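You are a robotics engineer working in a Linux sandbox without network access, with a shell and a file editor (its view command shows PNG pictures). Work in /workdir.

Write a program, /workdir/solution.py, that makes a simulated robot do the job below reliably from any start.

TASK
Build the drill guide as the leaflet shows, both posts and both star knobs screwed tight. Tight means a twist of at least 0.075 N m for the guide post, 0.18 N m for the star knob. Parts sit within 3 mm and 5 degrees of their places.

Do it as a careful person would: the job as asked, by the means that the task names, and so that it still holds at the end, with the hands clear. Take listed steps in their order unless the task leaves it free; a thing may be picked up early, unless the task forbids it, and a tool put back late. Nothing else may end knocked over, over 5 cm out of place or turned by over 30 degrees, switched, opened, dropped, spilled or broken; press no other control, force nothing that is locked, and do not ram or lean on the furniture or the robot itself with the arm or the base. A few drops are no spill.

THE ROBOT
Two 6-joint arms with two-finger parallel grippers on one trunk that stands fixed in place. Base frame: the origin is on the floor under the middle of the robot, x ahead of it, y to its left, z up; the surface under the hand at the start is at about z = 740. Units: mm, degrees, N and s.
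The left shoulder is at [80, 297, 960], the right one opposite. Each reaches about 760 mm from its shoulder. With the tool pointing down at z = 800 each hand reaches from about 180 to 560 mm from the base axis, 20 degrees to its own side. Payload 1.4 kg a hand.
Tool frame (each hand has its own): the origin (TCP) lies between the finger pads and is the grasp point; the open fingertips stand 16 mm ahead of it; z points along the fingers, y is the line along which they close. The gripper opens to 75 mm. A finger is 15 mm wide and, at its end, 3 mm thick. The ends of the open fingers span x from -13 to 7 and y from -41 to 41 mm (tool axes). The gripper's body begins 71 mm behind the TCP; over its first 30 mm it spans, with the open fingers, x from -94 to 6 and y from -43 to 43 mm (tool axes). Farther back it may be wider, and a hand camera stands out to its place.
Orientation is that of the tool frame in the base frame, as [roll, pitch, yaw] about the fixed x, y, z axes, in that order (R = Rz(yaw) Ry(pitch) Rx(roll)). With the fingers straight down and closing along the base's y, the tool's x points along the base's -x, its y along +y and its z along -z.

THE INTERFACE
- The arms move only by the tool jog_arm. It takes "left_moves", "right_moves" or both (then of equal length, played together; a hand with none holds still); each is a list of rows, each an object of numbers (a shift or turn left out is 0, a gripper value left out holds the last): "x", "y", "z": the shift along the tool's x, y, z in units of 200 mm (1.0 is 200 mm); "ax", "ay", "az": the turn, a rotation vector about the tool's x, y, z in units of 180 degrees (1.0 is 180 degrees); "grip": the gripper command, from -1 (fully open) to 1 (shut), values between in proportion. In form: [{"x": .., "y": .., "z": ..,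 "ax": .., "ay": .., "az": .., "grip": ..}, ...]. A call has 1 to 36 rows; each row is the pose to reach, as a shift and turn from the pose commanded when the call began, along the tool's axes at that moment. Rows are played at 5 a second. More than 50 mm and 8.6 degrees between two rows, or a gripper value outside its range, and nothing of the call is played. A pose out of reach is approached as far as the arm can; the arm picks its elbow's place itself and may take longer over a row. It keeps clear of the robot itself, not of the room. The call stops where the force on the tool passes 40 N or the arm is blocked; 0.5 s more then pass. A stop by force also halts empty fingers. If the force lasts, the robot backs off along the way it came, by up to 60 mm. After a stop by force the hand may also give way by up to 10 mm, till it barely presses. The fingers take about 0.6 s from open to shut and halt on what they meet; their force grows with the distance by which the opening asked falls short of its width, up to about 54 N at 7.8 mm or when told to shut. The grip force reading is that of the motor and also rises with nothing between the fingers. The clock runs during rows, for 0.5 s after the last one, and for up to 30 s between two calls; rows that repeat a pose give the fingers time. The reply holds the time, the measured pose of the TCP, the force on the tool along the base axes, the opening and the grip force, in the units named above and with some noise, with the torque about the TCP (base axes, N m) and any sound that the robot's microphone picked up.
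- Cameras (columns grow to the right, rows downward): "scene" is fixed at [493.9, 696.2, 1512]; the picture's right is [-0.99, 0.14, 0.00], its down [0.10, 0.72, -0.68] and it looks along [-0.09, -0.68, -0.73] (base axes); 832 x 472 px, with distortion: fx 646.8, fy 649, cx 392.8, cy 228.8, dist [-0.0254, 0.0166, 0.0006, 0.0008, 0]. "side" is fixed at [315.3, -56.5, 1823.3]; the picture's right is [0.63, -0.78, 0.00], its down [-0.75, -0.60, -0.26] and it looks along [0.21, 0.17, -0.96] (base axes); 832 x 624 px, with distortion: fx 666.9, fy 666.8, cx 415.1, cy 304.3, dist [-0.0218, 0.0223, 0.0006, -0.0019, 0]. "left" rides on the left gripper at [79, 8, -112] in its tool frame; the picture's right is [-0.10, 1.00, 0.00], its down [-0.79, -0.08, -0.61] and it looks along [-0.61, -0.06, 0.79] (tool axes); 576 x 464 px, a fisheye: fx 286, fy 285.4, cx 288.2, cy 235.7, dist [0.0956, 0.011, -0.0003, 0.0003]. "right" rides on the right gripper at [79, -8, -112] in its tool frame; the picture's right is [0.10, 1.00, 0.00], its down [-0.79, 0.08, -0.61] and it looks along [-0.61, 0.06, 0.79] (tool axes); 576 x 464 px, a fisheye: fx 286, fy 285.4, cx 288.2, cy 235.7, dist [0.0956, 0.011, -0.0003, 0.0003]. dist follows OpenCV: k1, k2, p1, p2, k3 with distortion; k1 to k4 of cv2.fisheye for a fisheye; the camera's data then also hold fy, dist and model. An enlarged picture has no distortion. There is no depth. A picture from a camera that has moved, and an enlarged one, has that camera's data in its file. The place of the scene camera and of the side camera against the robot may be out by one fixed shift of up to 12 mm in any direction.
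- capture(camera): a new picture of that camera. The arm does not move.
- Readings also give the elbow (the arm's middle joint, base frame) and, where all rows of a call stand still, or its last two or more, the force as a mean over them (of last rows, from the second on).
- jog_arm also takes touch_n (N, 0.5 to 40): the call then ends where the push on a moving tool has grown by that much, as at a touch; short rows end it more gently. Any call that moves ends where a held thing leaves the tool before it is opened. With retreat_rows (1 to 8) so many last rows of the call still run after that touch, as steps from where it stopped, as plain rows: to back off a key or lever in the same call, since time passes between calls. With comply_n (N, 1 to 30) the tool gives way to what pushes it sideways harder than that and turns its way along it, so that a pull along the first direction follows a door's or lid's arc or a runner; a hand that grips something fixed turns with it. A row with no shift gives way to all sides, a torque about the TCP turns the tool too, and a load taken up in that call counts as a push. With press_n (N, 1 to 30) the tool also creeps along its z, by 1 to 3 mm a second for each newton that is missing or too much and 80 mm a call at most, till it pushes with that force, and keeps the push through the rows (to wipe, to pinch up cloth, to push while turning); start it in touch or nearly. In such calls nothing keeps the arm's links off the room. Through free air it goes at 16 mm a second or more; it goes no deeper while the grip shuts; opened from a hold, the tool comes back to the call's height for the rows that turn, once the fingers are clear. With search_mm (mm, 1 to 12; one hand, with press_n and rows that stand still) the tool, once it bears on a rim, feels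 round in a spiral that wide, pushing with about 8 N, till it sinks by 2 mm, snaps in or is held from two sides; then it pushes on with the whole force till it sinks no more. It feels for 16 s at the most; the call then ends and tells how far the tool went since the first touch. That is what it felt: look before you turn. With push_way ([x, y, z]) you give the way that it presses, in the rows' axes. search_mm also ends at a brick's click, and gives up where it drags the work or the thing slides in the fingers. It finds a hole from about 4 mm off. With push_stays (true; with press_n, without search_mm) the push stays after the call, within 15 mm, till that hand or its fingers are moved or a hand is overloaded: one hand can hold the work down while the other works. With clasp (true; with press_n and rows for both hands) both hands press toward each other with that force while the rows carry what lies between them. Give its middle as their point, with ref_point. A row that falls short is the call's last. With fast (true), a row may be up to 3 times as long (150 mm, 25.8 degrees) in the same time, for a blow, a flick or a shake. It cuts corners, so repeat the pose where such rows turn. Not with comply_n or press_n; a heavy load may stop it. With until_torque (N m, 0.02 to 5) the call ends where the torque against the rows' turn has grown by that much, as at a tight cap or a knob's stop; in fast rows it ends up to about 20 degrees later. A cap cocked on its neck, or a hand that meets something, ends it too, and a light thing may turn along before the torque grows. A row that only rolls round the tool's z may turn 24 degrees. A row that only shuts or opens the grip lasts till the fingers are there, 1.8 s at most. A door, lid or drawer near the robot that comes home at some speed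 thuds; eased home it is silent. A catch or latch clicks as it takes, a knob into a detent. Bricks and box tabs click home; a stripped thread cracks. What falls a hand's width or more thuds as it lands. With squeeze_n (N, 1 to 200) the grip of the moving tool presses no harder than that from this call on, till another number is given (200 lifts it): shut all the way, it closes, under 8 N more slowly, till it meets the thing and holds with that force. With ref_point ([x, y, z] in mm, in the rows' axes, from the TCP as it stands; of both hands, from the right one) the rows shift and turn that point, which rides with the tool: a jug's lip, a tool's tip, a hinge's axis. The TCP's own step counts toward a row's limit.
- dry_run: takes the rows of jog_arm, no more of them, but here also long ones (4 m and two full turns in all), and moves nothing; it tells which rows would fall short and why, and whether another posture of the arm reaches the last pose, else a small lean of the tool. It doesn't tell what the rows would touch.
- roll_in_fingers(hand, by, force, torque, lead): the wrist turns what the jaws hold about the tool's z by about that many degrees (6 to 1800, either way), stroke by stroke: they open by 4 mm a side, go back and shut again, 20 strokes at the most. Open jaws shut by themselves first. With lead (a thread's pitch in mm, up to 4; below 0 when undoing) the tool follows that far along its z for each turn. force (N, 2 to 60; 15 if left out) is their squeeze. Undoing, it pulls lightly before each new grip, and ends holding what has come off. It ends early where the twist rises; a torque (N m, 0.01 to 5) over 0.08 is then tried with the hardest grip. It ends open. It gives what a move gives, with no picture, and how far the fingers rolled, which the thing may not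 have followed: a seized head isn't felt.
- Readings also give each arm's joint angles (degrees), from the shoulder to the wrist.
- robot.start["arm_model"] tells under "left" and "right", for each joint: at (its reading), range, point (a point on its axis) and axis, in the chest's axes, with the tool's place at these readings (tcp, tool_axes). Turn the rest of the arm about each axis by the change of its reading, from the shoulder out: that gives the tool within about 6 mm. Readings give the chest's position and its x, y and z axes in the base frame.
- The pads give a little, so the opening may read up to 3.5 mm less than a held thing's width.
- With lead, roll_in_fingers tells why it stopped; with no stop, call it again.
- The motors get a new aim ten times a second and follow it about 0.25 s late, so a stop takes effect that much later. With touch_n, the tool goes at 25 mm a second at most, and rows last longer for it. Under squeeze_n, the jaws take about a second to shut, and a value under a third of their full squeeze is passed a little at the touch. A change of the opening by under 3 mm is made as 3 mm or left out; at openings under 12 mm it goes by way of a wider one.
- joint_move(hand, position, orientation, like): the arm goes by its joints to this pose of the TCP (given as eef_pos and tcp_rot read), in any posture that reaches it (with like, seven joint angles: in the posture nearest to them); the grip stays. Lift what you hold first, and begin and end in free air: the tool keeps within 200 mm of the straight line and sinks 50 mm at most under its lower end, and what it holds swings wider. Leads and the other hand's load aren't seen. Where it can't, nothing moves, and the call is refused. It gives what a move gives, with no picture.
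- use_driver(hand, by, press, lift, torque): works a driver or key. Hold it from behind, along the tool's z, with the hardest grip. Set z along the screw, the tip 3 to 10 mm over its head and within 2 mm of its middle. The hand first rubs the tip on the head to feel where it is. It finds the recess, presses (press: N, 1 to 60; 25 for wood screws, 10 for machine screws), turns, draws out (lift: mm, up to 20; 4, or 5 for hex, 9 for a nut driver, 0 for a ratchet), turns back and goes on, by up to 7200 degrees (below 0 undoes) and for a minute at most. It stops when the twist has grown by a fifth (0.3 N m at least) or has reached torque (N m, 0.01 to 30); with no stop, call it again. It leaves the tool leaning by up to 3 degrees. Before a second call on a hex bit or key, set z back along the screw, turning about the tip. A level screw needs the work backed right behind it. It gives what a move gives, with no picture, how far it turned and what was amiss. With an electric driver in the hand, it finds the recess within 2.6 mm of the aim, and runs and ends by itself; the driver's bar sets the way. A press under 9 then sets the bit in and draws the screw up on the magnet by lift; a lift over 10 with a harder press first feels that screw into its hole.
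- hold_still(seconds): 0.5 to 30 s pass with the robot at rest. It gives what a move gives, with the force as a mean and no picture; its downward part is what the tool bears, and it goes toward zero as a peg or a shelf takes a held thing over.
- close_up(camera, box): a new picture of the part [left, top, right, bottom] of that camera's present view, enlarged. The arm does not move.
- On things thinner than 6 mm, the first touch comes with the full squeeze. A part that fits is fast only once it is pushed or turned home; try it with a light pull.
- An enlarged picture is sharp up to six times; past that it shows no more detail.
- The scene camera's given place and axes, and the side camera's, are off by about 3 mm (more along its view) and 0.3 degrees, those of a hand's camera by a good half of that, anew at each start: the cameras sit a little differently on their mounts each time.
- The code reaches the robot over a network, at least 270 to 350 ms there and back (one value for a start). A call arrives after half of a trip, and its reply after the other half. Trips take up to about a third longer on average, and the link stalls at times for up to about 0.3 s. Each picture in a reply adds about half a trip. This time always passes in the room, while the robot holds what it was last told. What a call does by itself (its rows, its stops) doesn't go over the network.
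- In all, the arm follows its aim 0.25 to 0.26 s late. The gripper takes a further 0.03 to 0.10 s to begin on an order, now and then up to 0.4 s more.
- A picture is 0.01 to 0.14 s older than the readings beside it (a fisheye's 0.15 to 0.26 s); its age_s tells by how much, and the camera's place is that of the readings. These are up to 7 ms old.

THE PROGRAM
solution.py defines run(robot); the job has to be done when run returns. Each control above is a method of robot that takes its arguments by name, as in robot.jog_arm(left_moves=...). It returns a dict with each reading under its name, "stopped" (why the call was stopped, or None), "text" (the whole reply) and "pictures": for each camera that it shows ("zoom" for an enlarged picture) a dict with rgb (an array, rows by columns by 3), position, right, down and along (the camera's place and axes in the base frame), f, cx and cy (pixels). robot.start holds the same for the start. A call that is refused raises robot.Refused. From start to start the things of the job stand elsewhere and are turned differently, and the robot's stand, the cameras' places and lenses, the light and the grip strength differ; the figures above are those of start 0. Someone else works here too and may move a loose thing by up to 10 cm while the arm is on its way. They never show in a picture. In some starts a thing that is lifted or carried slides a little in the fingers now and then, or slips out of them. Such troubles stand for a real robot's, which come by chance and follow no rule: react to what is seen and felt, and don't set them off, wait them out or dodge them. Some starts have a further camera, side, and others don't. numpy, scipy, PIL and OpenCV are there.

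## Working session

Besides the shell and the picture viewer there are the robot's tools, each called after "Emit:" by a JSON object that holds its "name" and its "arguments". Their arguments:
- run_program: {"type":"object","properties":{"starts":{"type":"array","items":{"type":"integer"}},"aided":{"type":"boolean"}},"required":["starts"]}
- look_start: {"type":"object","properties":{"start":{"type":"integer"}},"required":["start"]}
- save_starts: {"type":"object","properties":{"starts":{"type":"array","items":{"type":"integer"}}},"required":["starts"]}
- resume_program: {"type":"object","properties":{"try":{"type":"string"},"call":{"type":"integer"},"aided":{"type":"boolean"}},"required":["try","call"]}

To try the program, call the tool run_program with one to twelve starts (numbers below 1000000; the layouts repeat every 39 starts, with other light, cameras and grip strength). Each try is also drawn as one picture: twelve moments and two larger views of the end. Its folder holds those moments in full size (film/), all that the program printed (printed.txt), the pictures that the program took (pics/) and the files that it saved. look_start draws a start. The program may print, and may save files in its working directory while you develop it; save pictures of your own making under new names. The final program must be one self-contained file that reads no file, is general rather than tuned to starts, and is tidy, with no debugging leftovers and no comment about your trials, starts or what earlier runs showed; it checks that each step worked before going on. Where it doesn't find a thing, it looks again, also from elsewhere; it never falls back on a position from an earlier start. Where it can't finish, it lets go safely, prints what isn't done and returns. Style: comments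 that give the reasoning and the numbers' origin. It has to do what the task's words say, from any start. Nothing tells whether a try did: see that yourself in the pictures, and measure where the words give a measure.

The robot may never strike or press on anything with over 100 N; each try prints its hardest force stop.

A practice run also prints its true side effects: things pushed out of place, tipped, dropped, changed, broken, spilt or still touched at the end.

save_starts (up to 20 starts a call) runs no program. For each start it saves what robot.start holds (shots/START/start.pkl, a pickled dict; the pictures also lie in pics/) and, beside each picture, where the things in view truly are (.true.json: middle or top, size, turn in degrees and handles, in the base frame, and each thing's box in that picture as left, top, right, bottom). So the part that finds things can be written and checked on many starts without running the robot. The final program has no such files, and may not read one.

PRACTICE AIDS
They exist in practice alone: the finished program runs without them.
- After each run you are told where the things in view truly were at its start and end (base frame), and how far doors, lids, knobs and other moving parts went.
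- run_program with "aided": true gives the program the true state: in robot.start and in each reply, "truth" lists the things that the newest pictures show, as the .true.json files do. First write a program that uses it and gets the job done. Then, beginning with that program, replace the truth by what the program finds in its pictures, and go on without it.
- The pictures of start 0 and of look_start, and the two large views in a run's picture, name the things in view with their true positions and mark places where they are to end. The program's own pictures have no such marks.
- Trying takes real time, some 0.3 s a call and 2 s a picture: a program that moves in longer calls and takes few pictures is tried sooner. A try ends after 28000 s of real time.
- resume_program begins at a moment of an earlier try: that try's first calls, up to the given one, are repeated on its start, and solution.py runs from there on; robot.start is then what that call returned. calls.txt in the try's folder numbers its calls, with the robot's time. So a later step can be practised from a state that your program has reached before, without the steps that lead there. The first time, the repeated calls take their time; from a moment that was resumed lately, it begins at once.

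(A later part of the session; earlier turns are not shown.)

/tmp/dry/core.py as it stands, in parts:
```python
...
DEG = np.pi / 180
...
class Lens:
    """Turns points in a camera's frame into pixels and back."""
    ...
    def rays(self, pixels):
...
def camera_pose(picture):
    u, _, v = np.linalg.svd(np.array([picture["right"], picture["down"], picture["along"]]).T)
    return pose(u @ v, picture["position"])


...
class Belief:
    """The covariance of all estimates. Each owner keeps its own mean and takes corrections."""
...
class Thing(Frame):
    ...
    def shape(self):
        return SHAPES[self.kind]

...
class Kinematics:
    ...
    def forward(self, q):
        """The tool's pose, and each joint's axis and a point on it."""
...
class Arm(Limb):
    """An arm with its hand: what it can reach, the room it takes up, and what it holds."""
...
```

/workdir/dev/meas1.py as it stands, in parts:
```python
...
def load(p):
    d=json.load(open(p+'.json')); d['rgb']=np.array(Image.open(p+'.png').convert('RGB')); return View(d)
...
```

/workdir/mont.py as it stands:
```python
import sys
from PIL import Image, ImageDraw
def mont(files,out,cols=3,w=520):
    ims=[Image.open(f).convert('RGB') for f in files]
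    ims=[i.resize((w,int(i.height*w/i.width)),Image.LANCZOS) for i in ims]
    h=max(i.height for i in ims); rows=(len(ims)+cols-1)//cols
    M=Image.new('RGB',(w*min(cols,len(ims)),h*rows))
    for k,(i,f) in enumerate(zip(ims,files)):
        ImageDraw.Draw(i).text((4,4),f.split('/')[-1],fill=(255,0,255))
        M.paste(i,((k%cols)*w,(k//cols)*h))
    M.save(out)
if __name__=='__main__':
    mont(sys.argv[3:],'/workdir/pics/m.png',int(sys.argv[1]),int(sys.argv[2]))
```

Emit:
{"name": "run_program", "arguments": {"starts": [0,1,2,4,8,10,11,12,13,14], "aided": true}}

```text
start 0: the program ran to its end; ended at 1851 s after 1023 calls; force stops 0; side effects: none; picture: runs/029_start0/film.png
truly, at the start (base frame, mm): drill guide base middle [474.0, 3.0, 753.0], turned -98.0 degrees; centre insert middle [495.0, 184.0, 752.0], turned -59.0 degrees; drill bush middle [682.0, 202.0, 770.0], turned -81.0 degrees; spring seat middle [429.0, 233.0, 747.0], turned -120.0 degrees; return spring middle [371.0, 208.0, 767.0], turned -65.0 degrees; spring seat middle [440.0, 293.0, 747.0], turned -62.0 degrees; return spring middle [362.0, 322.0, 767.0], turned -71.0 degrees; chuck carriage middle [700.0, -139.0, 806.0], turned -65.0 degrees; top yoke middle [442.0, -204.0, 748.0], turned -111.0 degrees; guide post middle [664.0, 325.0, 836.0], turned 9.0 degrees; star knob middle [541.0, -185.0, 750.0], turned 31.0 degrees; guide post middle [673.0, 261.0, 836.0], turned 9.0 degrees; star knob middle [506.0, -314.0, 750.0], turned 0.0 degrees; post rack middle [673.0, 261.0, 757.0], turned -81.0 degrees
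truly, at the end (base frame, mm): drill guide base middle [368.0, 12.0, 753.0], turned -87.0 degrees; centre insert middle [369.0, 12.0, 757.0], turned 171.0 degrees; drill bush middle [369.0, 12.0, 765.0], turned -128.0 degrees; spring seat middle [370.0, -48.0, 773.0], turned 180.0 degrees; return spring middle [365.0, 71.0, 807.0], turned -74.0 degrees; spring seat middle [365.0, 72.0, 773.0], turned -81.0 degrees; return spring middle [370.0, -47.0, 807.0], turned -127.0 degrees; chuck carriage middle [368.0, 12.0, 839.0], turned -87.0 degrees; top yoke middle [368.0, 11.0, 914.0], turned -87.0 degrees; guide post middle [365.0, 72.0, 843.0], turned -17.0 degrees; star knob middle [370.0, -48.0, 932.0], turned 22.0 degrees; guide post middle [370.0, -48.0, 843.0], turned -28.0 degrees; star knob middle [365.0, 72.0, 932.0], turned -15.0 degrees
Trying again: the insert is no longer where it was
Trying again: the insert would not go in
Trying again: the insert would not go in
Trying again: the insert would not go in
Trying again: the insert would not go in
Trying again: the insert would not go in
Trying again: the insert would not go in

start 1: the program ran to its end; ended at 1575 s after 826 calls; force stops 0; side effects: none; picture: runs/029_start1/film.png
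truly, at the start (base frame, mm): drill guide base middle [433.0, -26.0, 753.0], turned -88.0 degrees; centre insert middle [448.0, 119.0, 752.0], turned -96.0 degrees; drill bush middle [596.0, 76.0, 770.0], turned -110.0 degrees; spring seat middle [432.0, 243.0, 747.0], turned -111.0 degrees; return spring middle [417.0, 198.0, 767.0], turned -107.0 degrees; spring seat middle [510.0, 306.0, 747.0], turned -108.0 degrees; return spring middle [513.0, 130.0, 767.0], turned -127.0 degrees; chuck carriage middle [613.0, -257.0, 806.0], turned -127.0 degrees; top yoke middle [469.0, -255.0, 748.0], turned -100.0 degrees; guide post middle [638.0, 194.0, 836.0], turned -20.0 degrees; star knob middle [347.0, -278.0, 750.0], turned 20.0 degrees; guide post middle [616.0, 133.0, 836.0], turned -20.0 degrees; star knob middle [553.0, -380.0, 750.0], turned 32.0 degrees; carriage rest middle [613.0, -257.0, 776.0], turned -127.0 degrees; post rack middle [616.0, 133.0, 757.0], turned -110.0 degrees
truly, at the end (base frame, mm): drill guide base middle [351.0, 4.0, 753.0], turned -89.0 degrees; centre insert middle [351.0, 5.0, 757.0], turned -118.0 degrees; drill bush middle [351.0, 4.0, 765.0], turned -139.0 degrees; spring seat middle [349.0, 64.0, 773.0], turned -86.0 degrees; return spring middle [352.0, -56.0, 807.0], turned -122.0 degrees; spring seat middle [352.0, -56.0, 773.0], turned -147.0 degrees; return spring middle [350.0, 65.0, 807.0], turned -126.0 degrees; chuck carriage middle [351.0, 5.0, 839.0], turned -89.0 degrees; top yoke middle [351.0, 3.0, 914.0], turned -89.0 degrees; guide post middle [352.0, -56.0, 843.0], turned -49.0 degrees; star knob middle [352.0, -56.0, 932.0], turned 32.0 degrees; guide post middle [350.0, 64.0, 843.0], turned -29.0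 degrees; star knob middle [350.0, 64.0, 932.0], turned 42.0 degrees; carriage rest middle [606.0, -258.0, 776.0], turned -127.0 degrees

start 2: the program ran to its end; ended at 1593 s after 842 calls; force stops 0; side effects: none; picture: runs/029_start2/film.png
truly, at the start (base frame, mm): drill guide base middle [451.0, -37.0, 753.0], turned -98.0 degrees; centre insert middle [361.0, 126.0, 752.0], turned -101.0 degrees; drill bush middle [610.0, 114.0, 770.0], turned -91.0 degrees; spring seat middle [504.0, 124.0, 747.0], turned -103.0 degrees; return spring middle [443.0, 228.0, 767.0], turned -96.0 degrees; spring seat middle [521.0, 180.0, 747.0], turned -60.0 degrees; return spring middle [422.0, 296.0, 767.0], turned -106.0 degrees; chuck carriage middle [639.0, -162.0, 806.0], turned -113.0 degrees; top yoke middle [404.0, -260.0, 748.0], turned -85.0 degrees; guide post middle [612.0, 239.0, 836.0], turned -1.0 degrees; star knob middle [541.0, -369.0, 750.0], turned -21.0 degrees; guide post middle [611.0, 174.0, 836.0], turned -1.0 degrees; star knob middle [519.0, -262.0, 750.0], turned -19.0 degrees
truly, at the end (base frame, mm): drill guide base middle [358.0, -25.0, 753.0], turned -90.0 degrees; centre insert middle [358.0, -26.0, 757.0], turned -94.0 degrees; drill bush middle [359.0, -26.0, 765.0], turned -140.0 degrees; spring seat middle [358.0, -85.0, 773.0], turned -111.0 degrees; return spring middle [358.0, -84.0, 807.0], turned -121.0 degrees; spring seat middle [358.0, 35.0, 773.0], turned -54.0 degrees; return spring middle [359.0, 34.0, 807.0], turned -127.0 degrees; chuck carriage middle [358.0, -25.0, 839.0], turned -90.0 degrees; top yoke middle [358.0, -26.0, 914.0], turned -90.0 degrees; guide post middle [358.0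, 35.0, 843.0], turned -21.0 degrees; star knob middle [358.0, 35.0, 932.0], turned -27.0 degrees; guide post middle [358.0, -85.0, 843.0], turned -34.0 degrees; star knob middle [358.0, -85.0, 932.0], turned -40.0 degrees; post rack middle [611.0, 174.0, 757.0], turned -91.0 degrees

start 4: the program ran to its end; ended at 505 s after 366 calls; force stops 0; side effects: none; picture: runs/029_start4/film.png
truly, at the start (base frame, mm): drill guide base middle [502.0, 37.0, 753.0], turned -110.0 degrees; centre insert middle [556.0, 183.0, 752.0], turned -76.0 degrees; drill bush middle [680.0, 116.0, 770.0], turned -106.0 degrees; spring seat middle [472.0, 260.0, 747.0], turned -76.0 degrees; return spring middle [397.0, 219.0, 767.0], turned -61.0 degrees; spring seat middle [505.0, 337.0, 747.0], turned -55.0 degrees; return spring middle [588.0, 292.0, 767.0], turned -63.0 degrees; chuck carriage middle [677.0, -186.0, 806.0], turned -88.0 degrees; top yoke middle [402.0, -175.0, 748.0], turned -71.0 degrees; guide post middle [714.0, 237.0, 836.0], turned -16.0 degrees; star knob middle [556.0, -267.0, 750.0], turned 10.0 degrees; guide post middle [696.0, 174.0, 836.0], turned -16.0 degrees; star knob middle [509.0, -367.0, 750.0], turned 20.0 degrees
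truly, at the end (base frame, mm): drill guide base middle [374.0, 27.0, 753.0], turned -89.0 degrees; centre insert middle [372.0, 27.0, 764.0], turned -126.0 degrees; drill bush middle [347.0, 322.0, 748.0], turned -85.0 degrees; spring seat middle [472.0, 260.0, 747.0], turned -76.0 degrees; return spring middle [397.0, 219.0, 767.0], turned -61.0 degrees; spring seat middle [505.0, 337.0, 747.0], turned -55.0 degrees; return spring middle [588.0, 292.0, 767.0], turned -63.0 degrees; chuck carriage middle [677.0, -186.0, 806.0], turned -88.0 degrees; top yoke middle [402.0, -175.0, 748.0], turned -71.0 degrees; guide post middle [714.0, 237.0, 836.0], turned -16.0 degrees; star knob middle [556.0, -267.0, 750.0], turned 10.0 degrees; guide post middle [696.0, 174.0, 836.0], turned -16.0 degrees; star knob middle [509.0, -367.0, 750.0], turned 20.0 degrees
Trying again: the insert is no longer where it was
Trying again: the bush slipped out of the fingers
Trying again: the bush is no longer where it was
Trying again: the bush would not go in
Trying again: the bush would not go in
Trying again: the bush would not go in
Trying again: the bush would not go in
Trying again: the bush would not go in

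start 8: the program ran to its end; ended at 998 s after 585 calls; force stops 0; side effects: guide carriage is still touched; guide insert does not stay where it was left; guide seat0 does not stay where it was left; guide seat1 does not stay where it was left; guide base does not stay where it was left; guide post1 does not stay where it was left; picture: runs/029_start8/film.png
truly, at the start (base frame, mm): drill guide base middle [430.0, 38.0, 753.0], turned -97.0 degrees; centre insert middle [379.0, 177.0, 752.0], turned -84.0 degrees; drill bush middle [622.0, 200.0, 770.0], turned -71.0 degrees; spring seat middle [440.0, 162.0, 747.0], turned -93.0 degrees; return spring middle [397.0, 234.0, 767.0], turned -119.0 degrees; spring seat middle [456.0, 310.0, 747.0], turned -59.0 degrees; return spring middle [353.0, 271.0, 767.0], turned -77.0 degrees; chuck carriage middle [618.0, -122.0, 806.0], turned -80.0 degrees; top yoke middle [332.0, -173.0, 748.0], turned -81.0 degrees; guide post middle [582.0, 319.0, 836.0], turned 19.0 degrees; star knob middle [406.0, -284.0, 750.0], turned -9.0 degrees; guide post middle [603.0, 257.0, 836.0], turned 19.0 degrees; star knob middle [609.0, -262.0, 750.0], turned 1.0 degrees; carriage rest middle [618.0, -122.0, 776.0], turned -80.0 degrees; post rack middle [603.0, 257.0, 757.0], turned -71.0 degrees
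truly, at the end (base frame, mm): drill guide base middle [326.0, 33.0, 902.0], turned -92.0 degrees; centre insert middle [327.0, 33.0, 906.0], turned -71.0 degrees; drill bush middle [328.0, 32.0, 914.0], turned -121.0 degrees; spring seat middle [328.0, 91.0, 928.0], turned -93.0 degrees; return spring middle [330.0, 89.0, 962.0], turned -134.0 degrees; spring seat middle [325.0, -28.0, 917.0], turned -102.0 degrees; return spring middle [326.0, -31.0, 951.0], turned -109.0 degrees; chuck carriage middle [340.0, 20.0, 1054.0], turned -81.0 degrees; top yoke middle [332.0, -173.0, 748.0], turned -81.0 degrees; guide post middle [326.0, -35.0, 986.0], turned -22.0 degrees; star knob middle [406.0, -284.0, 750.0], turned -9.0 degrees; guide post middle [330.0, 84.0, 997.0], turned -12.0 degrees; star knob middle [609.0, -262.0, 750.0], turned 1.0 degrees; post rack middle [602.0, 257.0, 757.0], turned -71.0 degrees
Trying again: the carriage would not go in
Trying again: the carriage would not go in
Trying again: the carriage would not go in
Trying again: the carriage would not go in
Trying again: the base is no longer where it was
Trying again: the base is nowhere to be seen
Trying again: the right hand can't get there

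start 10: the program ran to its end; ended at 289 s after 224 calls; force stops 0; side effects: none; picture: runs/029_start10/film.png
truly, at the start (base frame, mm): drill guide base middle [428.0, -5.0, 753.0], turned -96.0 degrees; centre insert middle [350.0, 141.0, 752.0], turned -63.0 degrees; drill bush middle [587.0, 21.0, 770.0], turned -85.0 degrees; spring seat middle [416.0, 205.0, 747.0], turned -65.0 degrees; return spring middle [474.0, 133.0, 767.0], turned -97.0 degrees; spring seat middle [482.0, 245.0, 747.0], turned -76.0 degrees; return spring middle [411.0, 271.0, 767.0], turned -72.0 degrees; chuck carriage middle [577.0, -250.0, 806.0], turned -89.0 degrees; top yoke middle [383.0, -259.0, 748.0], turned -84.0 degrees; guide post middle [575.0, 145.0, 836.0], turned 5.0 degrees; star knob middle [464.0, -254.0, 750.0], turned -28.0 degrees; guide post middle [581.0, 81.0, 836.0], turned 5.0 degrees; star knob middle [475.0, -395.0, 750.0], turned -36.0 degrees; post rack middle [581.0, 81.0, 757.0], turned -85.0 degrees; carriage rest middle [577.0, -250.0, 776.0], turned -89.0 degrees
truly, at the end (base frame, mm): drill guide base middle [353.0, -5.0, 753.0], turned -90.0 degrees; centre insert middle [226.0, 279.0, 752.0], turned -62.0 degrees; drill bush middle [587.0, 21.0, 770.0], turned -85.0 degrees; spring seat middle [416.0, 205.0, 747.0], turned -65.0 degrees; return spring middle [474.0, 133.0, 767.0], turned -97.0 degrees; spring seat middle [482.0, 245.0, 747.0], turned -76.0 degrees; return spring middle [411.0, 271.0, 767.0], turned -72.0 degrees; chuck carriage middle [577.0, -250.0, 806.0], turned -89.0 degrees; top yoke middle [383.0, -259.0, 748.0], turned -84.0 degrees; guide post middle [575.0, 145.0, 836.0],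 turned 5.0 degrees; star knob middle [464.0, -254.0, 750.0], turned -28.0 degrees; guide post middle [581.0, 81.0, 836.0], turned 5.0 degrees; star knob middle [475.0, -395.0, 750.0], turned -36.0 degrees; carriage rest middle [577.0, -250.0, 776.0], turned -89.0 degrees
Trying again: the insert would not go in
Trying again: the insert would not go in
Trying again: the insert would not go in
Trying again: the insert would not go in
Trying again: the insert would not go in
Trying again: the insert would not go in
Trying again: the insert would not go in

start 11: the program ran to its end; ended at 793 s after 466 calls; force stops 0; side effects: none; picture: runs/029_start11/film.png
truly, at the start (base frame, mm): drill guide base middle [425.0, -22.0, 753.0], turned -114.0 degrees; centre insert middle [421.0, 146.0, 752.0], turned -103.0 degrees; drill bush middle [592.0, 154.0, 770.0], turned -81.0 degrees; spring seat middle [480.0, 143.0, 747.0], turned -91.0 degrees; return spring middle [386.0, 207.0, 767.0], turned -78.0 degrees; spring seat middle [464.0, 262.0, 747.0], turned -69.0 degrees; return spring middle [361.0, 247.0, 767.0], turned -69.0 degrees; chuck carriage middle [635.0, -117.0, 806.0], turned -119.0 degrees; top yoke middle [383.0, -255.0, 748.0], turned -71.0 degrees; guide post middle [571.0, 277.0, 836.0], turned 9.0 degrees; star knob middle [394.0, -370.0, 750.0], turned 34.0 degrees; guide post middle [582.0, 213.0, 836.0], turned 9.0 degrees; star knob middle [474.0, -259.0, 750.0], turned 12.0 degrees; post rack middle [582.0, 213.0, 757.0], turned -81.0 degrees; carriage rest middle [635.0, -117.0, 776.0], turned -119.0 degrees
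truly, at the end (base frame, mm): drill guide base middle [358.0, 0.0, 753.0], turned -89.0 degrees; centre insert middle [358.0, 0.0, 757.0], turned -98.0 degrees; drill bush middle [358.0, 0.0, 765.0], turned -139.0 degrees; spring seat middle [359.0, -60.0, 773.0], turned -104.0 degrees; return spring middle [427.0, 210.0, 749.0], turned 55.0 degrees; spring seat middle [356.0, 60.0, 773.0], turned -84.0 degrees; return spring middle [359.0, -58.0, 807.0], turned -94.0 degrees; chuck carriage middle [635.0, -117.0, 806.0], turned -119.0 degrees; top yoke middle [383.0, -255.0, 748.0], turned -71.0 degrees; guide post middle [359.0, -60.0, 843.0], turned -39.0 degrees; star knob middle [394.0, -370.0, 750.0], turned 34.0 degrees; guide post middle [356.0, 60.0, 843.0], turned 1.0 degrees; star knob middle [474.0, -259.0, 750.0], turned 12.0 degrees; post rack middle [582.0, 213.0, 757.0], turned -81.0 degrees
Trying again: no hand can bring a spring to its place
Trying again: no hand can bring a spring to its place
Trying again: no hand can bring a spring to its place
Trying again: no hand can bring a spring to its place
Trying again: no hand can bring a spring to its place
Trying again: no hand can bring a spring to its place
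Trying again: no hand can bring a spring to its place

start 12: the program ran to its end; ended at 148 s after 107 calls; force stops 1, the hardest at 40 N; side effects: guide insert is still touched; picture: runs/029_start12/film.png
truly, at the start (base frame, mm): drill guide base middle [475.0, -98.0, 753.0], turned -103.0 degrees; centre insert middle [412.0, 107.0, 752.0], turned -103.0 degrees; drill bush middle [632.0, 111.0, 770.0], turned -116.0 degrees; spring seat middle [503.0, 163.0, 747.0], turned -59.0 degrees; return spring middle [472.0, 84.0, 767.0], turned -90.0 degrees; spring seat middle [550.0, 176.0, 747.0], turned -99.0 degrees; return spring middle [479.0, 230.0, 767.0], turned -98.0 degrees; chuck carriage middle [685.0, -187.0, 806.0], turned -53.0 degrees; top yoke middle [483.0, -292.0, 748.0], turned -96.0 degrees; guide post middle [687.0, 224.0, 836.0], turned -26.0 degrees; star knob middle [587.0, -340.0, 750.0], turned -32.0 degrees; guide post middle [659.0, 165.0, 836.0], turned -26.0 degrees; star knob middle [538.0, -414.0, 750.0], turned -13.0 degrees
truly, at the end (base frame, mm): drill guide base middle [330.0, -26.0, 753.0], turned -91.0 degrees; centre insert middle [320.0, 399.0, 1027.0], turned -36.0 degrees; drill bush middle [632.0, 111.0, 770.0], turned -116.0 degrees; spring seat middle [503.0, 163.0, 747.0], turned -59.0 degrees; return spring middle [472.0, 84.0, 767.0], turned -90.0 degrees; spring seat middle [550.0, 176.0, 747.0], turned -99.0 degrees; return spring middle [479.0, 230.0, 767.0], turned -98.0 degrees; chuck carriage middle [685.0, -187.0, 806.0], turned -53.0 degrees; top yoke middle [483.0, -292.0, 748.0], turned -96.0 degrees; guide post middle [687.0, 224.0, 836.0], turned -26.0 degrees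; star knob middle [587.0, -340.0, 750.0], turned -32.0 degrees; guide post middle [659.0, 165.0, 836.0], turned -26.0 degrees; star knob middle [538.0, -414.0, 750.0], turned -13.0 degrees
Trying again: the insert would not go in
Trying again: the insert would not go in
Trying again: the left hand met something
Trying again: the left hand can't get there
Trying again: the left hand can't get there
Trying again: the left hand can't get there
Trying again: the left hand can't get there

start 13: the program ran to its end; ended at 98 s after 59 calls; force stops 0; side effects: none; picture: runs/029_start13/film.png
truly, at the start (base frame, mm): drill guide base middle [408.0, -42.0, 753.0], turned -83.0 degrees; centre insert middle [440.0, 120.0, 752.0], turned -77.0 degrees; drill bush middle [591.0, 106.0, 770.0], turned -109.0 degrees; spring seat middle [374.0, 80.0, 747.0], turned -81.0 degrees; return spring middle [512.0, 80.0, 767.0], turned -78.0 degrees; spring seat middle [482.0, 308.0, 747.0], turned -81.0 degrees; return spring middle [395.0, 236.0, 767.0], turned -55.0 degrees; chuck carriage middle [577.0, -185.0, 806.0], turned -102.0 degrees; top yoke middle [429.0, -236.0, 748.0], turned -70.0 degrees; guide post middle [632.0, 224.0, 836.0], turned -19.0 degrees; star knob middle [550.0, -391.0, 750.0], turned 29.0 degrees; guide post middle [611.0, 163.0, 836.0], turned -19.0 degrees; star knob middle [416.0, -401.0, 750.0], turned -14.0 degrees; carriage rest middle [577.0, -185.0, 776.0], turned -102.0 degrees
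truly, at the end (base frame, mm): drill guide base middle [367.0, -48.0, 753.0], turned -91.0 degrees; centre insert middle [440.0, 120.0, 752.0], turned -77.0 degrees; drill bush middle [591.0, 106.0, 770.0], turned -109.0 degrees; spring seat middle [374.0, 80.0, 747.0], turned -81.0 degrees; return spring middle [512.0, 80.0, 767.0], turned -78.0 degrees; spring seat middle [482.0, 308.0, 747.0], turned -81.0 degrees; return spring middle [395.0, 236.0, 767.0], turned -55.0 degrees; chuck carriage middle [577.0, -185.0, 806.0], turned -102.0 degrees; top yoke middle [429.0, -236.0, 748.0], turned -70.0 degrees; guide post middle [632.0, 224.0, 836.0], turned -19.0 degrees; star knob middle [550.0, -391.0, 750.0], turned 29.0 degrees; guide post middle [611.0, 163.0, 836.0], turned -19.0 degrees; star knob middle [416.0, -401.0, 750.0], turned -14.0 degrees; carriage rest middle [577.0, -185.0, 776.0], turned -102.0 degrees; post rack middle [611.0, 163.0, 757.0], turned -109.0 degrees
Trying again: no hand can bring a insert to its place
Trying again: no hand can bring a insert to its place
Trying again: no hand can bring a insert to its place
Trying again: no hand can bring a insert to its place
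Trying again: no hand can bring a insert to its place
Trying again: no hand can bring a insert to its place
Trying again: no hand can bring a insert to its place

start 14: the program ran to its end; ended at 1599 s after 797 calls; force stops 0; side effects: none; picture: runs/029_start14/film.png
truly, at the start (base frame, mm): drill guide base middle [463.0, -41.0, 753.0], turned -61.0 degrees; centre insert middle [498.0, 106.0, 752.0], turned -78.0 degrees; drill bush middle [593.0, 135.0, 770.0], turned -115.0 degrees; spring seat middle [393.0, 125.0, 747.0], turned -103.0 degrees; return spring middle [345.0, 203.0, 767.0], turned -66.0 degrees; spring seat middle [430.0, 195.0, 747.0], turned -94.0 degrees; return spring middle [433.0, 259.0, 767.0], turned -63.0 degrees; chuck carriage middle [642.0, -207.0, 806.0], turned -63.0 degrees; top yoke middle [408.0, -255.0, 748.0], turned -93.0 degrees; guide post middle [646.0, 248.0, 836.0], turned -25.0 degrees; star knob middle [541.0, -257.0, 750.0], turned -35.0 degrees; guide post middle [618.0, 189.0, 836.0], turned -25.0 degrees; star knob middle [628.0, -326.0, 750.0], turned -19.0 degrees; carriage rest middle [642.0, -207.0, 776.0], turned -63.0 degrees
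truly, at the end (base frame, mm): drill guide base middle [360.0, -7.0, 753.0], turned -89.0 degrees; centre insert middle [361.0, -6.0, 757.0], turned -93.0 degrees; drill bush middle [361.0, -7.0, 765.0], turned -129.0 degrees; spring seat middle [359.0, 54.0, 773.0], turned -95.0 degrees; return spring middle [362.0, -68.0, 807.0], turned -88.0 degrees; spring seat middle [361.0, -66.0, 773.0], turned -130.0 degrees; return spring middle [359.0, 52.0, 807.0], turned -74.0 degrees; chuck carriage middle [361.0, -7.0, 839.0], turned -89.0 degrees; top yoke middle [361.0, -8.0, 914.0], turned -89.0 degrees; guide post middle [362.0, -67.0, 843.0], turned -59.0 degrees; star knob middle [362.0, -67.0, 932.0], turned -41.0 degrees; guide post middle [359.0, 53.0, 843.0], turned -39.0 degrees; star knob middle [359.0, 53.0, 932.0], turned -13.0 degrees; post rack middle [618.0, 189.0, 757.0], turned -115.0 degrees; carriage rest middle [636.0, -209.0, 776.0], turned -64.0 degrees
Trying again: things have moved round the carriage
```

```bash
cd /workdir; grep -h END runs/029_*/log.txt | cut -c1-70; grep -c " ok " /tmp/dry/out.txt; grep -v " ok " /tmp/dry/out.txt | cut -c1-200; awk '/===== insert/{p=1} p' runs/029_start10/log.txt | grep -v -E "travel|step|TRUTH" | sed -E 's/ +/ /g' | cut -c1-130 | sed -n '14,62p'
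```

```text
1023  1851 END 12 real 3043 cpu 321 rss 228
826  1575 END 12 real 2627 cpu 107 rss 227
224   289 END 0 real 532 cpu 44 rss 223
466   793 END 7 real 1048 cpu 72 rss 237
107   148 END 0 real 302 cpu 27 rss 238
 59    98 END 0 real 355 cpu 115 rss 223
797  1598 END 12 real 2638 cpu 104 rss 224
842  1593 END 12 real 2526 cpu 104 rss 224
366   505 END 1 real 814 cpu 60 rss 223
585   998 END 8 real 1419 cpu 92 rss 228
38
28 GAVE UP 7s 360,0,90 r-0/10 |in l-1/20 v3 |bu [FAILED no hand can bring a bush to its place] [FAILED no hand can bring a bush to its place] [FAILED no hand can bring a bush to its place] [FAILED no 
 75 79 try spring [ 159.31 -198.95] 0 0.00
 76 79 fit left insert sup 0.80 n 392 sur 1.9 col 0.95 True
 79 85 fit left insert sup 0.81 n 392 sur 1.2 col 0.97 True
 82 88 fit left insert sup 0.80 n 392 sur 0.5 col 0.96 True
 82 88 insert believed [359.58 147.58 751.97] foot 740.0 lean 0.0 true [350. 141. 752.] [740. 764.] 0 -63.0
 82 88 at grasp [ 0.41 -0.43 -0.79 -0.12 0.16 0.26] [-1.7 0.5 0.8]
 83 91 closed 42.9 31.8 [ 0.1 -0.1 0.08]
 85 93 fit left insert sup 0.70 n 370 sur 0.8 col 0.94 True
 85 93 lifted 42.9 [-0.15 -0.18 -2.1 ] [-0.27 0.04 -0.56 0.19 -0.48 0.26]
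 85 93 insert believed [360.43 148.44 795.71] foot 783.7 lean 0.3 true [350. 142. 795.] [783. 808.] 0 -64.0
 87 96 fit left base sup 0.68 n 557 sur 0.6 col 0.93 True
 87 96 fit left insert sup 0.67 n 199 sur 0.5 col 0.94 True
 88 101 viewpoint 0.33 [ 74.75 6.64 146.49 -6.8 139.14 43.22]
 89 101 fit right base sup 0.18 n 755 sur 1.5 col 0.00 False
 89 101 fit right base sup 0.18 n 756 sur 1.3 col 0.00 DOUBT4False
 89 101 fit right base sup 0.18 n 758 sur 0.8 col 0.00 DOUBT12False
 89 101 fit right insert sup 0.22 n 102 sur 4.1 col 0.00 False
 89 101 fit right insert sup 0.29 n 93 sur 3.9 col 0.03 DOUBT4False
 89 101 fit right insert sup 0.27 n 60 sur 2.1 col 0.13 DOUBT12False
 91 104 fit left base sup 0.87 n 688 sur 3.0 col 0.95 True
 91 104 fit left insert sup 0.74 n 370 sur 1.2 col 0.94 True
 92 104 fit right base sup 0.19 n 932 sur 1.2 col 0.00 False
 92 104 fit right base sup 0.19 n 931 sur 1.2 col 0.00 DOUBT3False
 92 104 fit right insert sup 0.23 n 191 sur 3.1 col 0.00 False
 92 104 fit right insert sup 0.23 n 178 sur 2.9 col 0.00 DOUBT3False
 92 104 seen [ 2.44 -0.3 18.72] [0.07 0.13 0.27] F [-2.9 2.8 -0.3] gap 42.9
 96 110 hover [-0.89 -0.3 12.28] [-0.01 0.19 -0.14] F [-0.3 -0.9 -0.1] gap 42.9
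 97 113 lower 20.63 [ -0.1 0.2 -13.3 0.08 0.06 -0. ] [-0.19 0.21 3.93]
 97 113 down [-0.52 -0.03 -1.03] [ 0.05 0.14 -0.15] F [-0.19 0.21 3.93] gap 42.9
 98 113 fit left base sup 0.80 n 500 sur 1.5 col 0.95 True
 98 113 fit left insert sup 0.75 n 143 sur 1.5 col 0.91 True
 99 113 fit right base sup 0.15 n 577 sur 1.5 col 0.00 False
 99 113 fit right base sup 0.17 n 574 sur 1.5 col 0.00 DOUBT4False
 99 113 fit right base sup 0.16 n 471 sur 5.2 col 0.00 DOUBT12False
 99 113 fit right insert sup 0.26 n 64 sur 0.7 col 0.00 False
 99 113 fit right insert sup 0.27 n 64 sur 0.8 col 0.00 DOUBT4False
 99 113 fit right insert sup 0.28 n 46 sur 3.5 col 0.00 DOUBT12False
 99 113 checked [9.17 8.02 2.71] [ 0.11 0.14 -0.12] F [-0.19 0.21 3.93] gap 42.9
 99 113 STUCK 2.71
100 116 FAILED the insert would not go in
102 117 fit left base sup 0.72 n 561 sur 1.8 col 0.95 True
102 117 fit left insert sup 0.67 n 191 sur 5.8 col 0.92 True
103 120 viewpoint 0.34 [ 74.88 6.47 146.68 -6.73 139.18 43.33]
104 120 fit right base sup 0.16 n 733 sur 5.0 col 0.00 False
104 120 fit right base sup 0.16 n 712 sur 5.2 col 0.00 DOUBT4False
104 120 fit right base sup 0.16 n 654 sur 4.7 col 0.00 DOUBT12False
104 120 fit right insert sup 0.23 n 111 sur 4.6 col 0.00 False
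104 120 fit right insert sup 0.30 n 95 sur 3.9 col 0.00 DOUBT4False
104 120 fit right insert sup 0.27 n 64 sur 2.1 col 0.00 DOUBT12False
```

```bash
cd /workdir && python3 mont.py 3 520 runs/029_start10/ov/0089_r* runs/029_start10/ov/0098_l* runs/029_start10/ov/0099_r*; grep -E "fit right (base|carr|yoke)|finger|spot" runs/029_start10/log.txt | head -14 | sed -E 's/ +/ /g'| cut -c1-110
```

```text
 2 2 finger 0.94 1.11 [ 1.47 0.59 -0.87 -0.04 0.07 -0.06]
 2 2 finger 0.92 0.44 [ 1.44 0.61 -0.6 -0.08 0.06 -0.04]
 4 2 fit right base sup 0.43 n 751 sur 1.3 col 0.88 True
 4 2 fit right carriage sup 0.17 n 574 sur 0.1 col 0.75 False
 4 2 fit right base sup 0.43 n 751 sur 1.3 col 0.88 True
 5 2 fit right carriage sup 0.28 n 1008 sur 0.5 col 0.42 False
 6 2 fit right yoke sup 0.62 n 520 sur 3.1 col 0.99 True
 6 2 fit right yoke sup 0.62 n 520 sur 3.1 col 0.99 True
 19 17 finger 0.96 1.57 [-1.37 -1.59 1.66 0.09 0.03 0.02]
 19 17 finger 0.93 0.71 [-0.89 -1.74 0.71 0.12 0.03 0.02]
 29 26 fit right base sup 0.56 n 214 sur 2.5 col 0.92 True
 30 26 fit right carriage sup 0.39 n 641 sur 0.4 col 0.82 True
 31 26 fit right carriage sup 0.22 n 958 sur 0.2 col 0.58 False
 50 44 fit right base sup 0.63 n 305 sur 1.0 col 0.90 True
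```

View /workdir/pics/m.png

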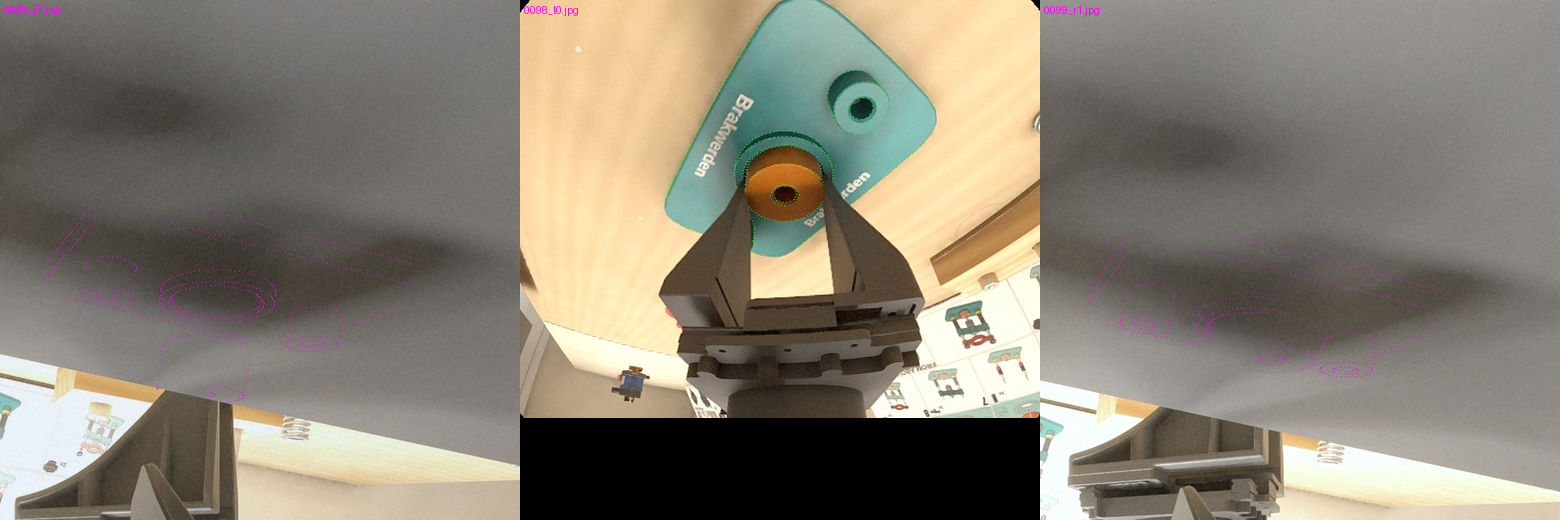

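```bash
cd /workdir && python3 - <<'E'
import sys; sys.path.insert(0,'/workdir/dev')
from dbg import *
st=pickle.load(open('shots/0/start.pkl','rb'))
ims=[]
for c in ('scene','side'):
    p=st['pictures'][c]; im=((p['rgb']/255.)**0.5*255).astype(np.uint8); im=np.pad(im,((0,624-im.shape[0]),(0,0),(0,0))); ims.append(im)
cv2.imwrite('pics/m.png',np.hstack(ims)[...,::-1])
a=Arm(Belief(),'right',st); q=np.array([74.75,6.64,146.49,-6.8,139.14,43.22])*DEG; T=a.forward(q)[0]; print((T@a.mount)[:3,3],T[:3,3], a.forward(q)[2])
print([k for k in st.keys()])
E
```

```text
[110.5  -75.73 838.6 ] [241.82 -36.43 842.  ] [[  60.1  -299.9   919.1 ]
 [  65.32 -280.58  960.  ]
 [  73.35 -251.14 1222.23]
 [ 116.52  -92.72 1030.78]
 [ 135.99  -21.5   991.1 ]
 [ 156.44  -47.8   950.07]]
['stopped', 'text', 'clock', 'left_eef_pos', 'left_tcp_rot', 'left_wrist_force', 'left_wrist_torque', 'left_finger_gap', 'left_gripper_force', 'left_joint angles', 'left_elbow', 'right_eef_pos', 'right_tcp_rot', 'right_wrist_force', 'right_wrist_torque', 'right_finger_gap', 'right_gripper_force', 'right_joint angles', 'right_elbow', 'chest position', 'chest axes', 'pictures', 'arm_model']
```

View /workdir/pics/m.png

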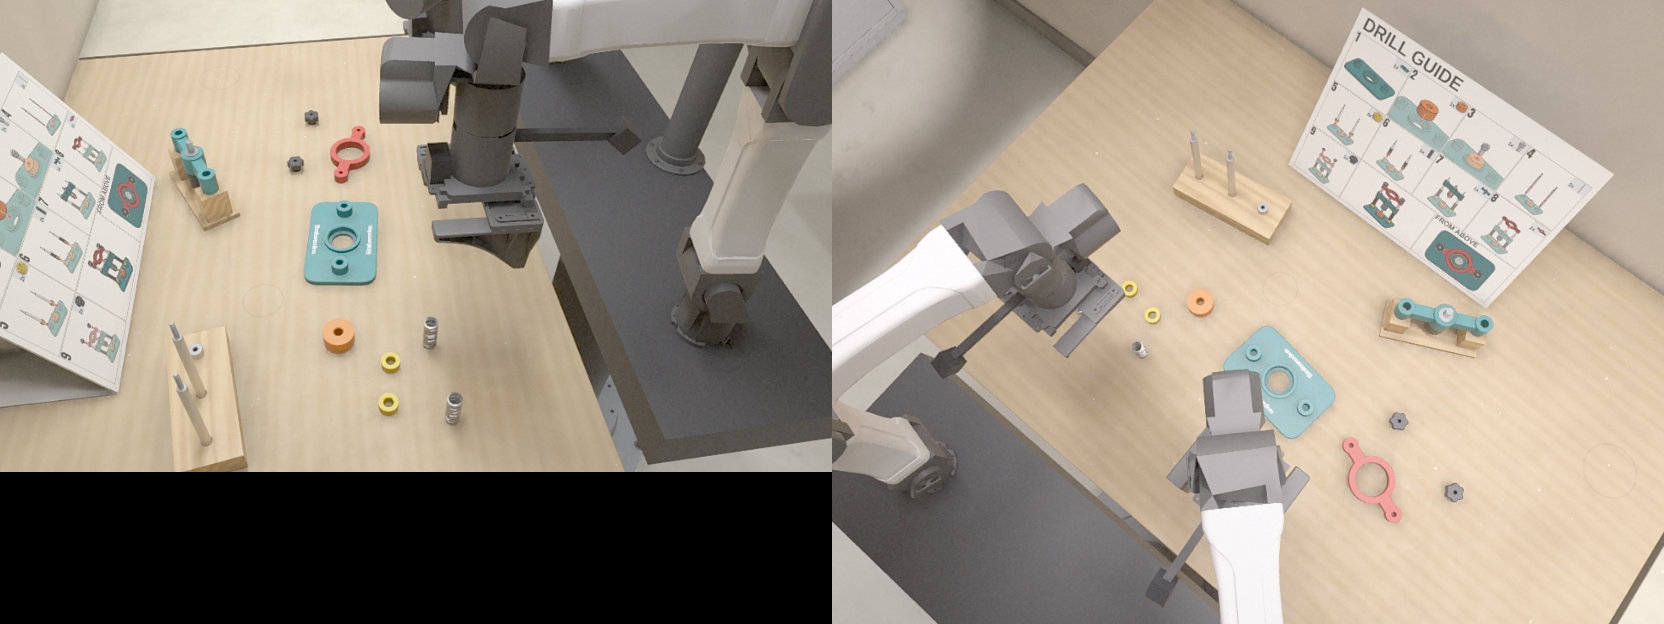

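```bash
cd /workdir && python3 - <<'E'
import sys; sys.path.insert(0,'/workdir/dev')
from dbg import *
st=pickle.load(open('shots/0/start.pkl','rb'))
def on(c,px,z):
    p=st['pictures'][c]; L=Lens(p); C=camera_pose(p); r=L.rays([px])[0]@C[:3,:3].T; return (C[:3,3]+r*(z-C[2,3])/r[2])[:2]
for z in (780,800,820,840,860):
    print(z,'scene edge',on('scene',(667,440),z),on('scene',(556,195),z),'side edge',on('side',(93,355),z),on('side',(383,598),z),'pole',on('scene',(675,157),z),'larm',on('scene',(705,322),z), on('scene',(645,157),z))
print('table edge',on('scene',(625,470),740),on('scene',(545,260),740),on('side',(100,370),740))
E
cut -c1-260 /tmp/dry/out.txt | grep -E "NOVIEW|FAILED|UNREACH|m1[04]|m7" | cut -c1-260 | head -12; grep -c NOVIEW /tmp/dry/out.txt
```

```text
780 scene edge [125.01 403.39] [127.73 -17.18] side edge [152.61 469.34] [ 165.49 -117.22] pole [-104.34  -79.86] larm [  2.51 250.44] [-53.09 -86.93]
800 scene edge [135.09 411.39] [137.74   2.31] side edge [155.73 459.26] [ 168.36 -116.06] pole [-87.99 -58.66] larm [ 15.94 262.62] [-38.15 -65.53]
820 scene edge [145.17 419.39] [147.74  21.8 ] side edge [158.85 449.18] [ 171.23 -114.9 ] pole [-71.65 -37.45] larm [ 29.36 274.8 ] [-23.2  -44.13]
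840 scene edge [155.25 427.39] [157.75  41.29] side edge [161.97 439.1 ] [ 174.11 -113.73] pole [-55.3  -16.25] larm [ 42.79 286.98] [ -8.26 -22.74]
860 scene edge [165.33 435.39] [167.75  60.78] side edge [165.09 429.02] [ 176.98 -112.57] pole [-38.96   4.96] larm [ 56.22 299.16] [ 6.69 -1.34]
table edge [171.33 416.57] [169.33  81.98] [136.08 462.41]
4 ok 32s 360,20,90 l-2/20 |in l-2/20 v3 |bu l-12/44 v3 |po l-13/52 l-13/52 v4 sl10/160 v1 |po l-13/52 v3 sr10/160 m14 v1 |se l-1/28 l-1/28 v4 |se l-1/28 v4 |sp l-1/20 l-1/20 v4 |sp l-1/20 v4 |ca r-9/44 v3 |yo r-2/10 v4 |kn r-2/20 r-3/20 v4 sl10/160 v2 |kn r-1/
28 GAVE UP 7s 360,0,90 r-0/10 |in l-1/20 v3 |bu [FAILED no hand can bring a bush to its place] [FAILED no hand can bring a bush to its place] [FAILED no hand can bring a bush to its place] [FAILED no hand can bring a bush to its place] [FAILED no hand can brin
0
```

```bash
cd /workdir && f(){ grep -v -E "travel|step|TRUTH${2:+|$2}" runs/029_start$1/log.txt | sed -E 's/ +/ /g; s/\[ /[/g' | cut -c1-135; }; f 13 "fit |try |finger|guess" | head -30; echo; f 4 "fit |try |finger|guess|believed|at grasp|closed" | awk '/===== insert/{p=1} p' | head -42
```

```text
 4 2 base believed [401.77 -37.61 753. ] foot 740.0 lean 0.0 true [408. -42. 753.] [740. 766.] 0 -83.0
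 5 2 carriage believed [570.19 -181.45 805.98] foot 754.0 lean 0.0 true [577. -185. 806.] [754. 858.] 0 -102.0
 6 2 yoke believed [424.88 -232.4 748.03] foot 740.0 lean 0.0 true [429. -236. 748.] [740. 756.] 0 -70.0
 7 2 insert believed [432.79 123.61 752.01] foot 740.0 lean 0.0 true [440. 120. 752.] [740. 764.] 0 -77.0
 8 2 seat believed [367.07 83.66 747. ] foot 740.0 lean 0.0 true [374. 80. 747.] [740. 754.] 0 -81.0
 9 2 seat believed [470.02 312.34 747. ] foot 740.0 lean 0.0 true [482. 308. 747.] [740. 754.] 0 -81.0
 10 2 rack believed [600.09 169.06 757.01] foot 740.0 lean 0.0
 10 2 post believed [601.06 170.42 836.52] foot 746.0 lean 1.0 true [611. 163. 836.] [746. 927.] 0 -19.0
 10 2 post believed [621.59 232.2 836.52] foot 746.0 lean 1.1 true [632. 224. 836.] [746. 927.] 0 -19.0
 10 2 bush believed [581.25 112.06 770.09] foot 754.1 lean 0.0 true [591. 106. 770.] [754. 786.] 0 -109.0
 12 2 knob believed [412.69 -398.26 749.92] foot 740.0 lean 0.0 true [416. -401. 750.] [740. 760.] 0 -14.0
 13 2 knob believed [547.69 -386.15 749.92] foot 740.0 lean 0.0 true [550. -391. 750.] [740. 760.] 0 29.0
 14 2 spring believed [381.66 242.59 767.48] foot 740.0 lean 0.0 true [395. 236. 767.] [740. 795.] 0 -55.0
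 15 2 spring believed [500.84 87.78 767.49] foot 740.0 lean 0.0 true [512. 80. 767.] [740. 795.] 0 -78.0
 19 17 spring believed [789.71 134.22 767.5 ] foot 740.0 lean 0.0 true [512. 80. 767.] [740. 795.] 0 -78.0
 37 31 spot [360. -40.] 90.0 47.29 84.29
 37 31 plan base right -0.34 (-50, 10, None)
 41 41 insert believed [626.68 -112.22 752. ] foot 740.0 lean 0.0 true [440. 120. 752.] [740. 764.] 0 -77.0
 43 41 spring believed [343.8 606.25 767.51] foot 740.0 lean 0.0 true [395. 236. 767.] [740. 795.] 0 -55.0
 48 48 base believed [401.11 -33.61 753.06] foot 740.1 lean 0.1 true [408. -42. 753.] [740. 766.] 0 -83.0
 48 48 at grasp [-0. -0.52 0.49 -0.15 -0.08 0.15] [-4.4 -3.9 4.3]
 49 51 closed 56.2 53.1 [-0.76 -0.72 2.71]
 51 53 lifted 56.2 [0.23 0.76 -6.66] [0.21 -0.13 0.59 0.14 -0.1 0.29]
 51 53 base believed [399.41 -35.05 792.82] foot 779.8 lean 0.7 true [406. -44. 791.] [777. 805.] 1 -83.0
 55 60 lower 19.46 [0. -1.2 -9. -0.08 -0.06 -0.12] [-1.27 -0.81 0.71]
 58 64 base believed [359.98 -39.92 753. ] foot 740.0 lean 0.0 true [367. -48. 753.] [740. 766.] 0 -91.0
 58 64 ===== insert
 58 64 FAILED no hand can bring a insert to its place
 58 64 FAILED no hand can bring a insert to its place
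 58 64 FAILED no hand can bring a insert to its place

 50 61 ===== insert
 50 61 plan insert left -1.51 (270, 20, None)
 57 71 FAILED the insert is no longer where it was
 61 74 plan insert left -1.57 (190, 20, None)
 77 98 lifted 42.5 [0.02 0.25 -1.99] [-0.29 0.01 -0.38 0.22 -0.04 0.18]
 80 107 viewpoint 0.33 [73.22 -7.24 142.89 7.93 122.92 35.67]
 87 113 seen [0.26 -2.08 18.98] [-0.45 0.06 0.13] F [1.7 -1.5 -1.6] gap 42.5
 90 118 hover [-0.36 -0.83 13.13] [-0.01 -0.29 0.35] F [0.3 0.8 0.7] gap 42.5
 91 121 lower 21.65 [-0.5 -0.1 -14.4 -0.2 -0.23 -0.1 ] [-0.62 0.63 4.12]
 91 121 down [-0.32 -0.6 -1.23] [-0.04 0. 0.28] F [-0.62 0.63 4.12] gap 42.5
 93 121 checked [0.03 -0.41 0.1 ] [0.58 -1.41 0.61] F [-0.62 0.63 4.12] gap 42.5
 97 126 released [1.52] [0.63 0.06 0.58] [371, 28] z745 t0 y-121
 97 126 ===== bush
 97 126 plan bush left -13.49 (110, 52, None)
111 148 lifted 17.1 [0.35 0.25 -2.26] [-0.98 -0.06 0.36 0.09 -0.25 -0.12]
112 151 STOP jog_arm stopped in row 6 (left hand): the held thing left the tool; the commanded pose is now the measured one
118 159 plan bush left -84.0 (270, 114, 25)
118 159 plan bush left -82.53 (270, 114, 25)
118 159 plan bush left -80.73 (270, 114, 25)
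118 159 plan bush left -82.13 (270, 114, 25)
118 159 plan bush left -83.71 (270, 114, 25)
118 159 plan bush right -115.95 (270, 132, 25)
118 159 plan bush right -114.11 (270, 132, 25)
118 159 plan bush right -112.14 (270, 132, 25)
118 159 plan bush right -114.7 (270, 132, 25)
138 190 lifted 18.0 [1.84 -0.85 -1.97] [0.87 0.19 1.21 1.24 -0.36 -0.25]
142 199 lower 20.96 [-2. 1. -13.2 0.1 0.09 0.04] [-2.03 -0.02 6.79]
145 202 plan bush left -43.05 (270, 84, 25)
145 202 plan bush left -40.08 (270, 78, 25)
145 202 plan bush left -22.15 (270, 66, 25)
145 202 plan bush left -23.02 (270, 66, 25)
145 202 plan bush left -24.31 (270, 66, 25)
145 202 plan bush left -27.61 (270, 66, 25)
145 202 plan bush left -142.78 (270, 144, 25)
158 221 lifted 18.0 [2.14 0.45 -2.25] [-1.25 0.18 -0.89 -0. -1.42 0.57]
162 227 lower 18.41 [-0.5 0.5 -8.2 0.02 0.5 0.1 ] [-0.52 0.15 5.37]
165 231 plan bush left -43.27 (270, 84, 25)
165 231 plan bush left -41.11 (270, 78, 25)
165 231 plan bush left -22.1 (270, 66, 25)
165 231 plan bush left -23.02 (270, 66, 25)
165 231 plan bush left -24.3 (270, 66, 25)
165 231 plan bush left -27.59 (270, 66, 25)
```

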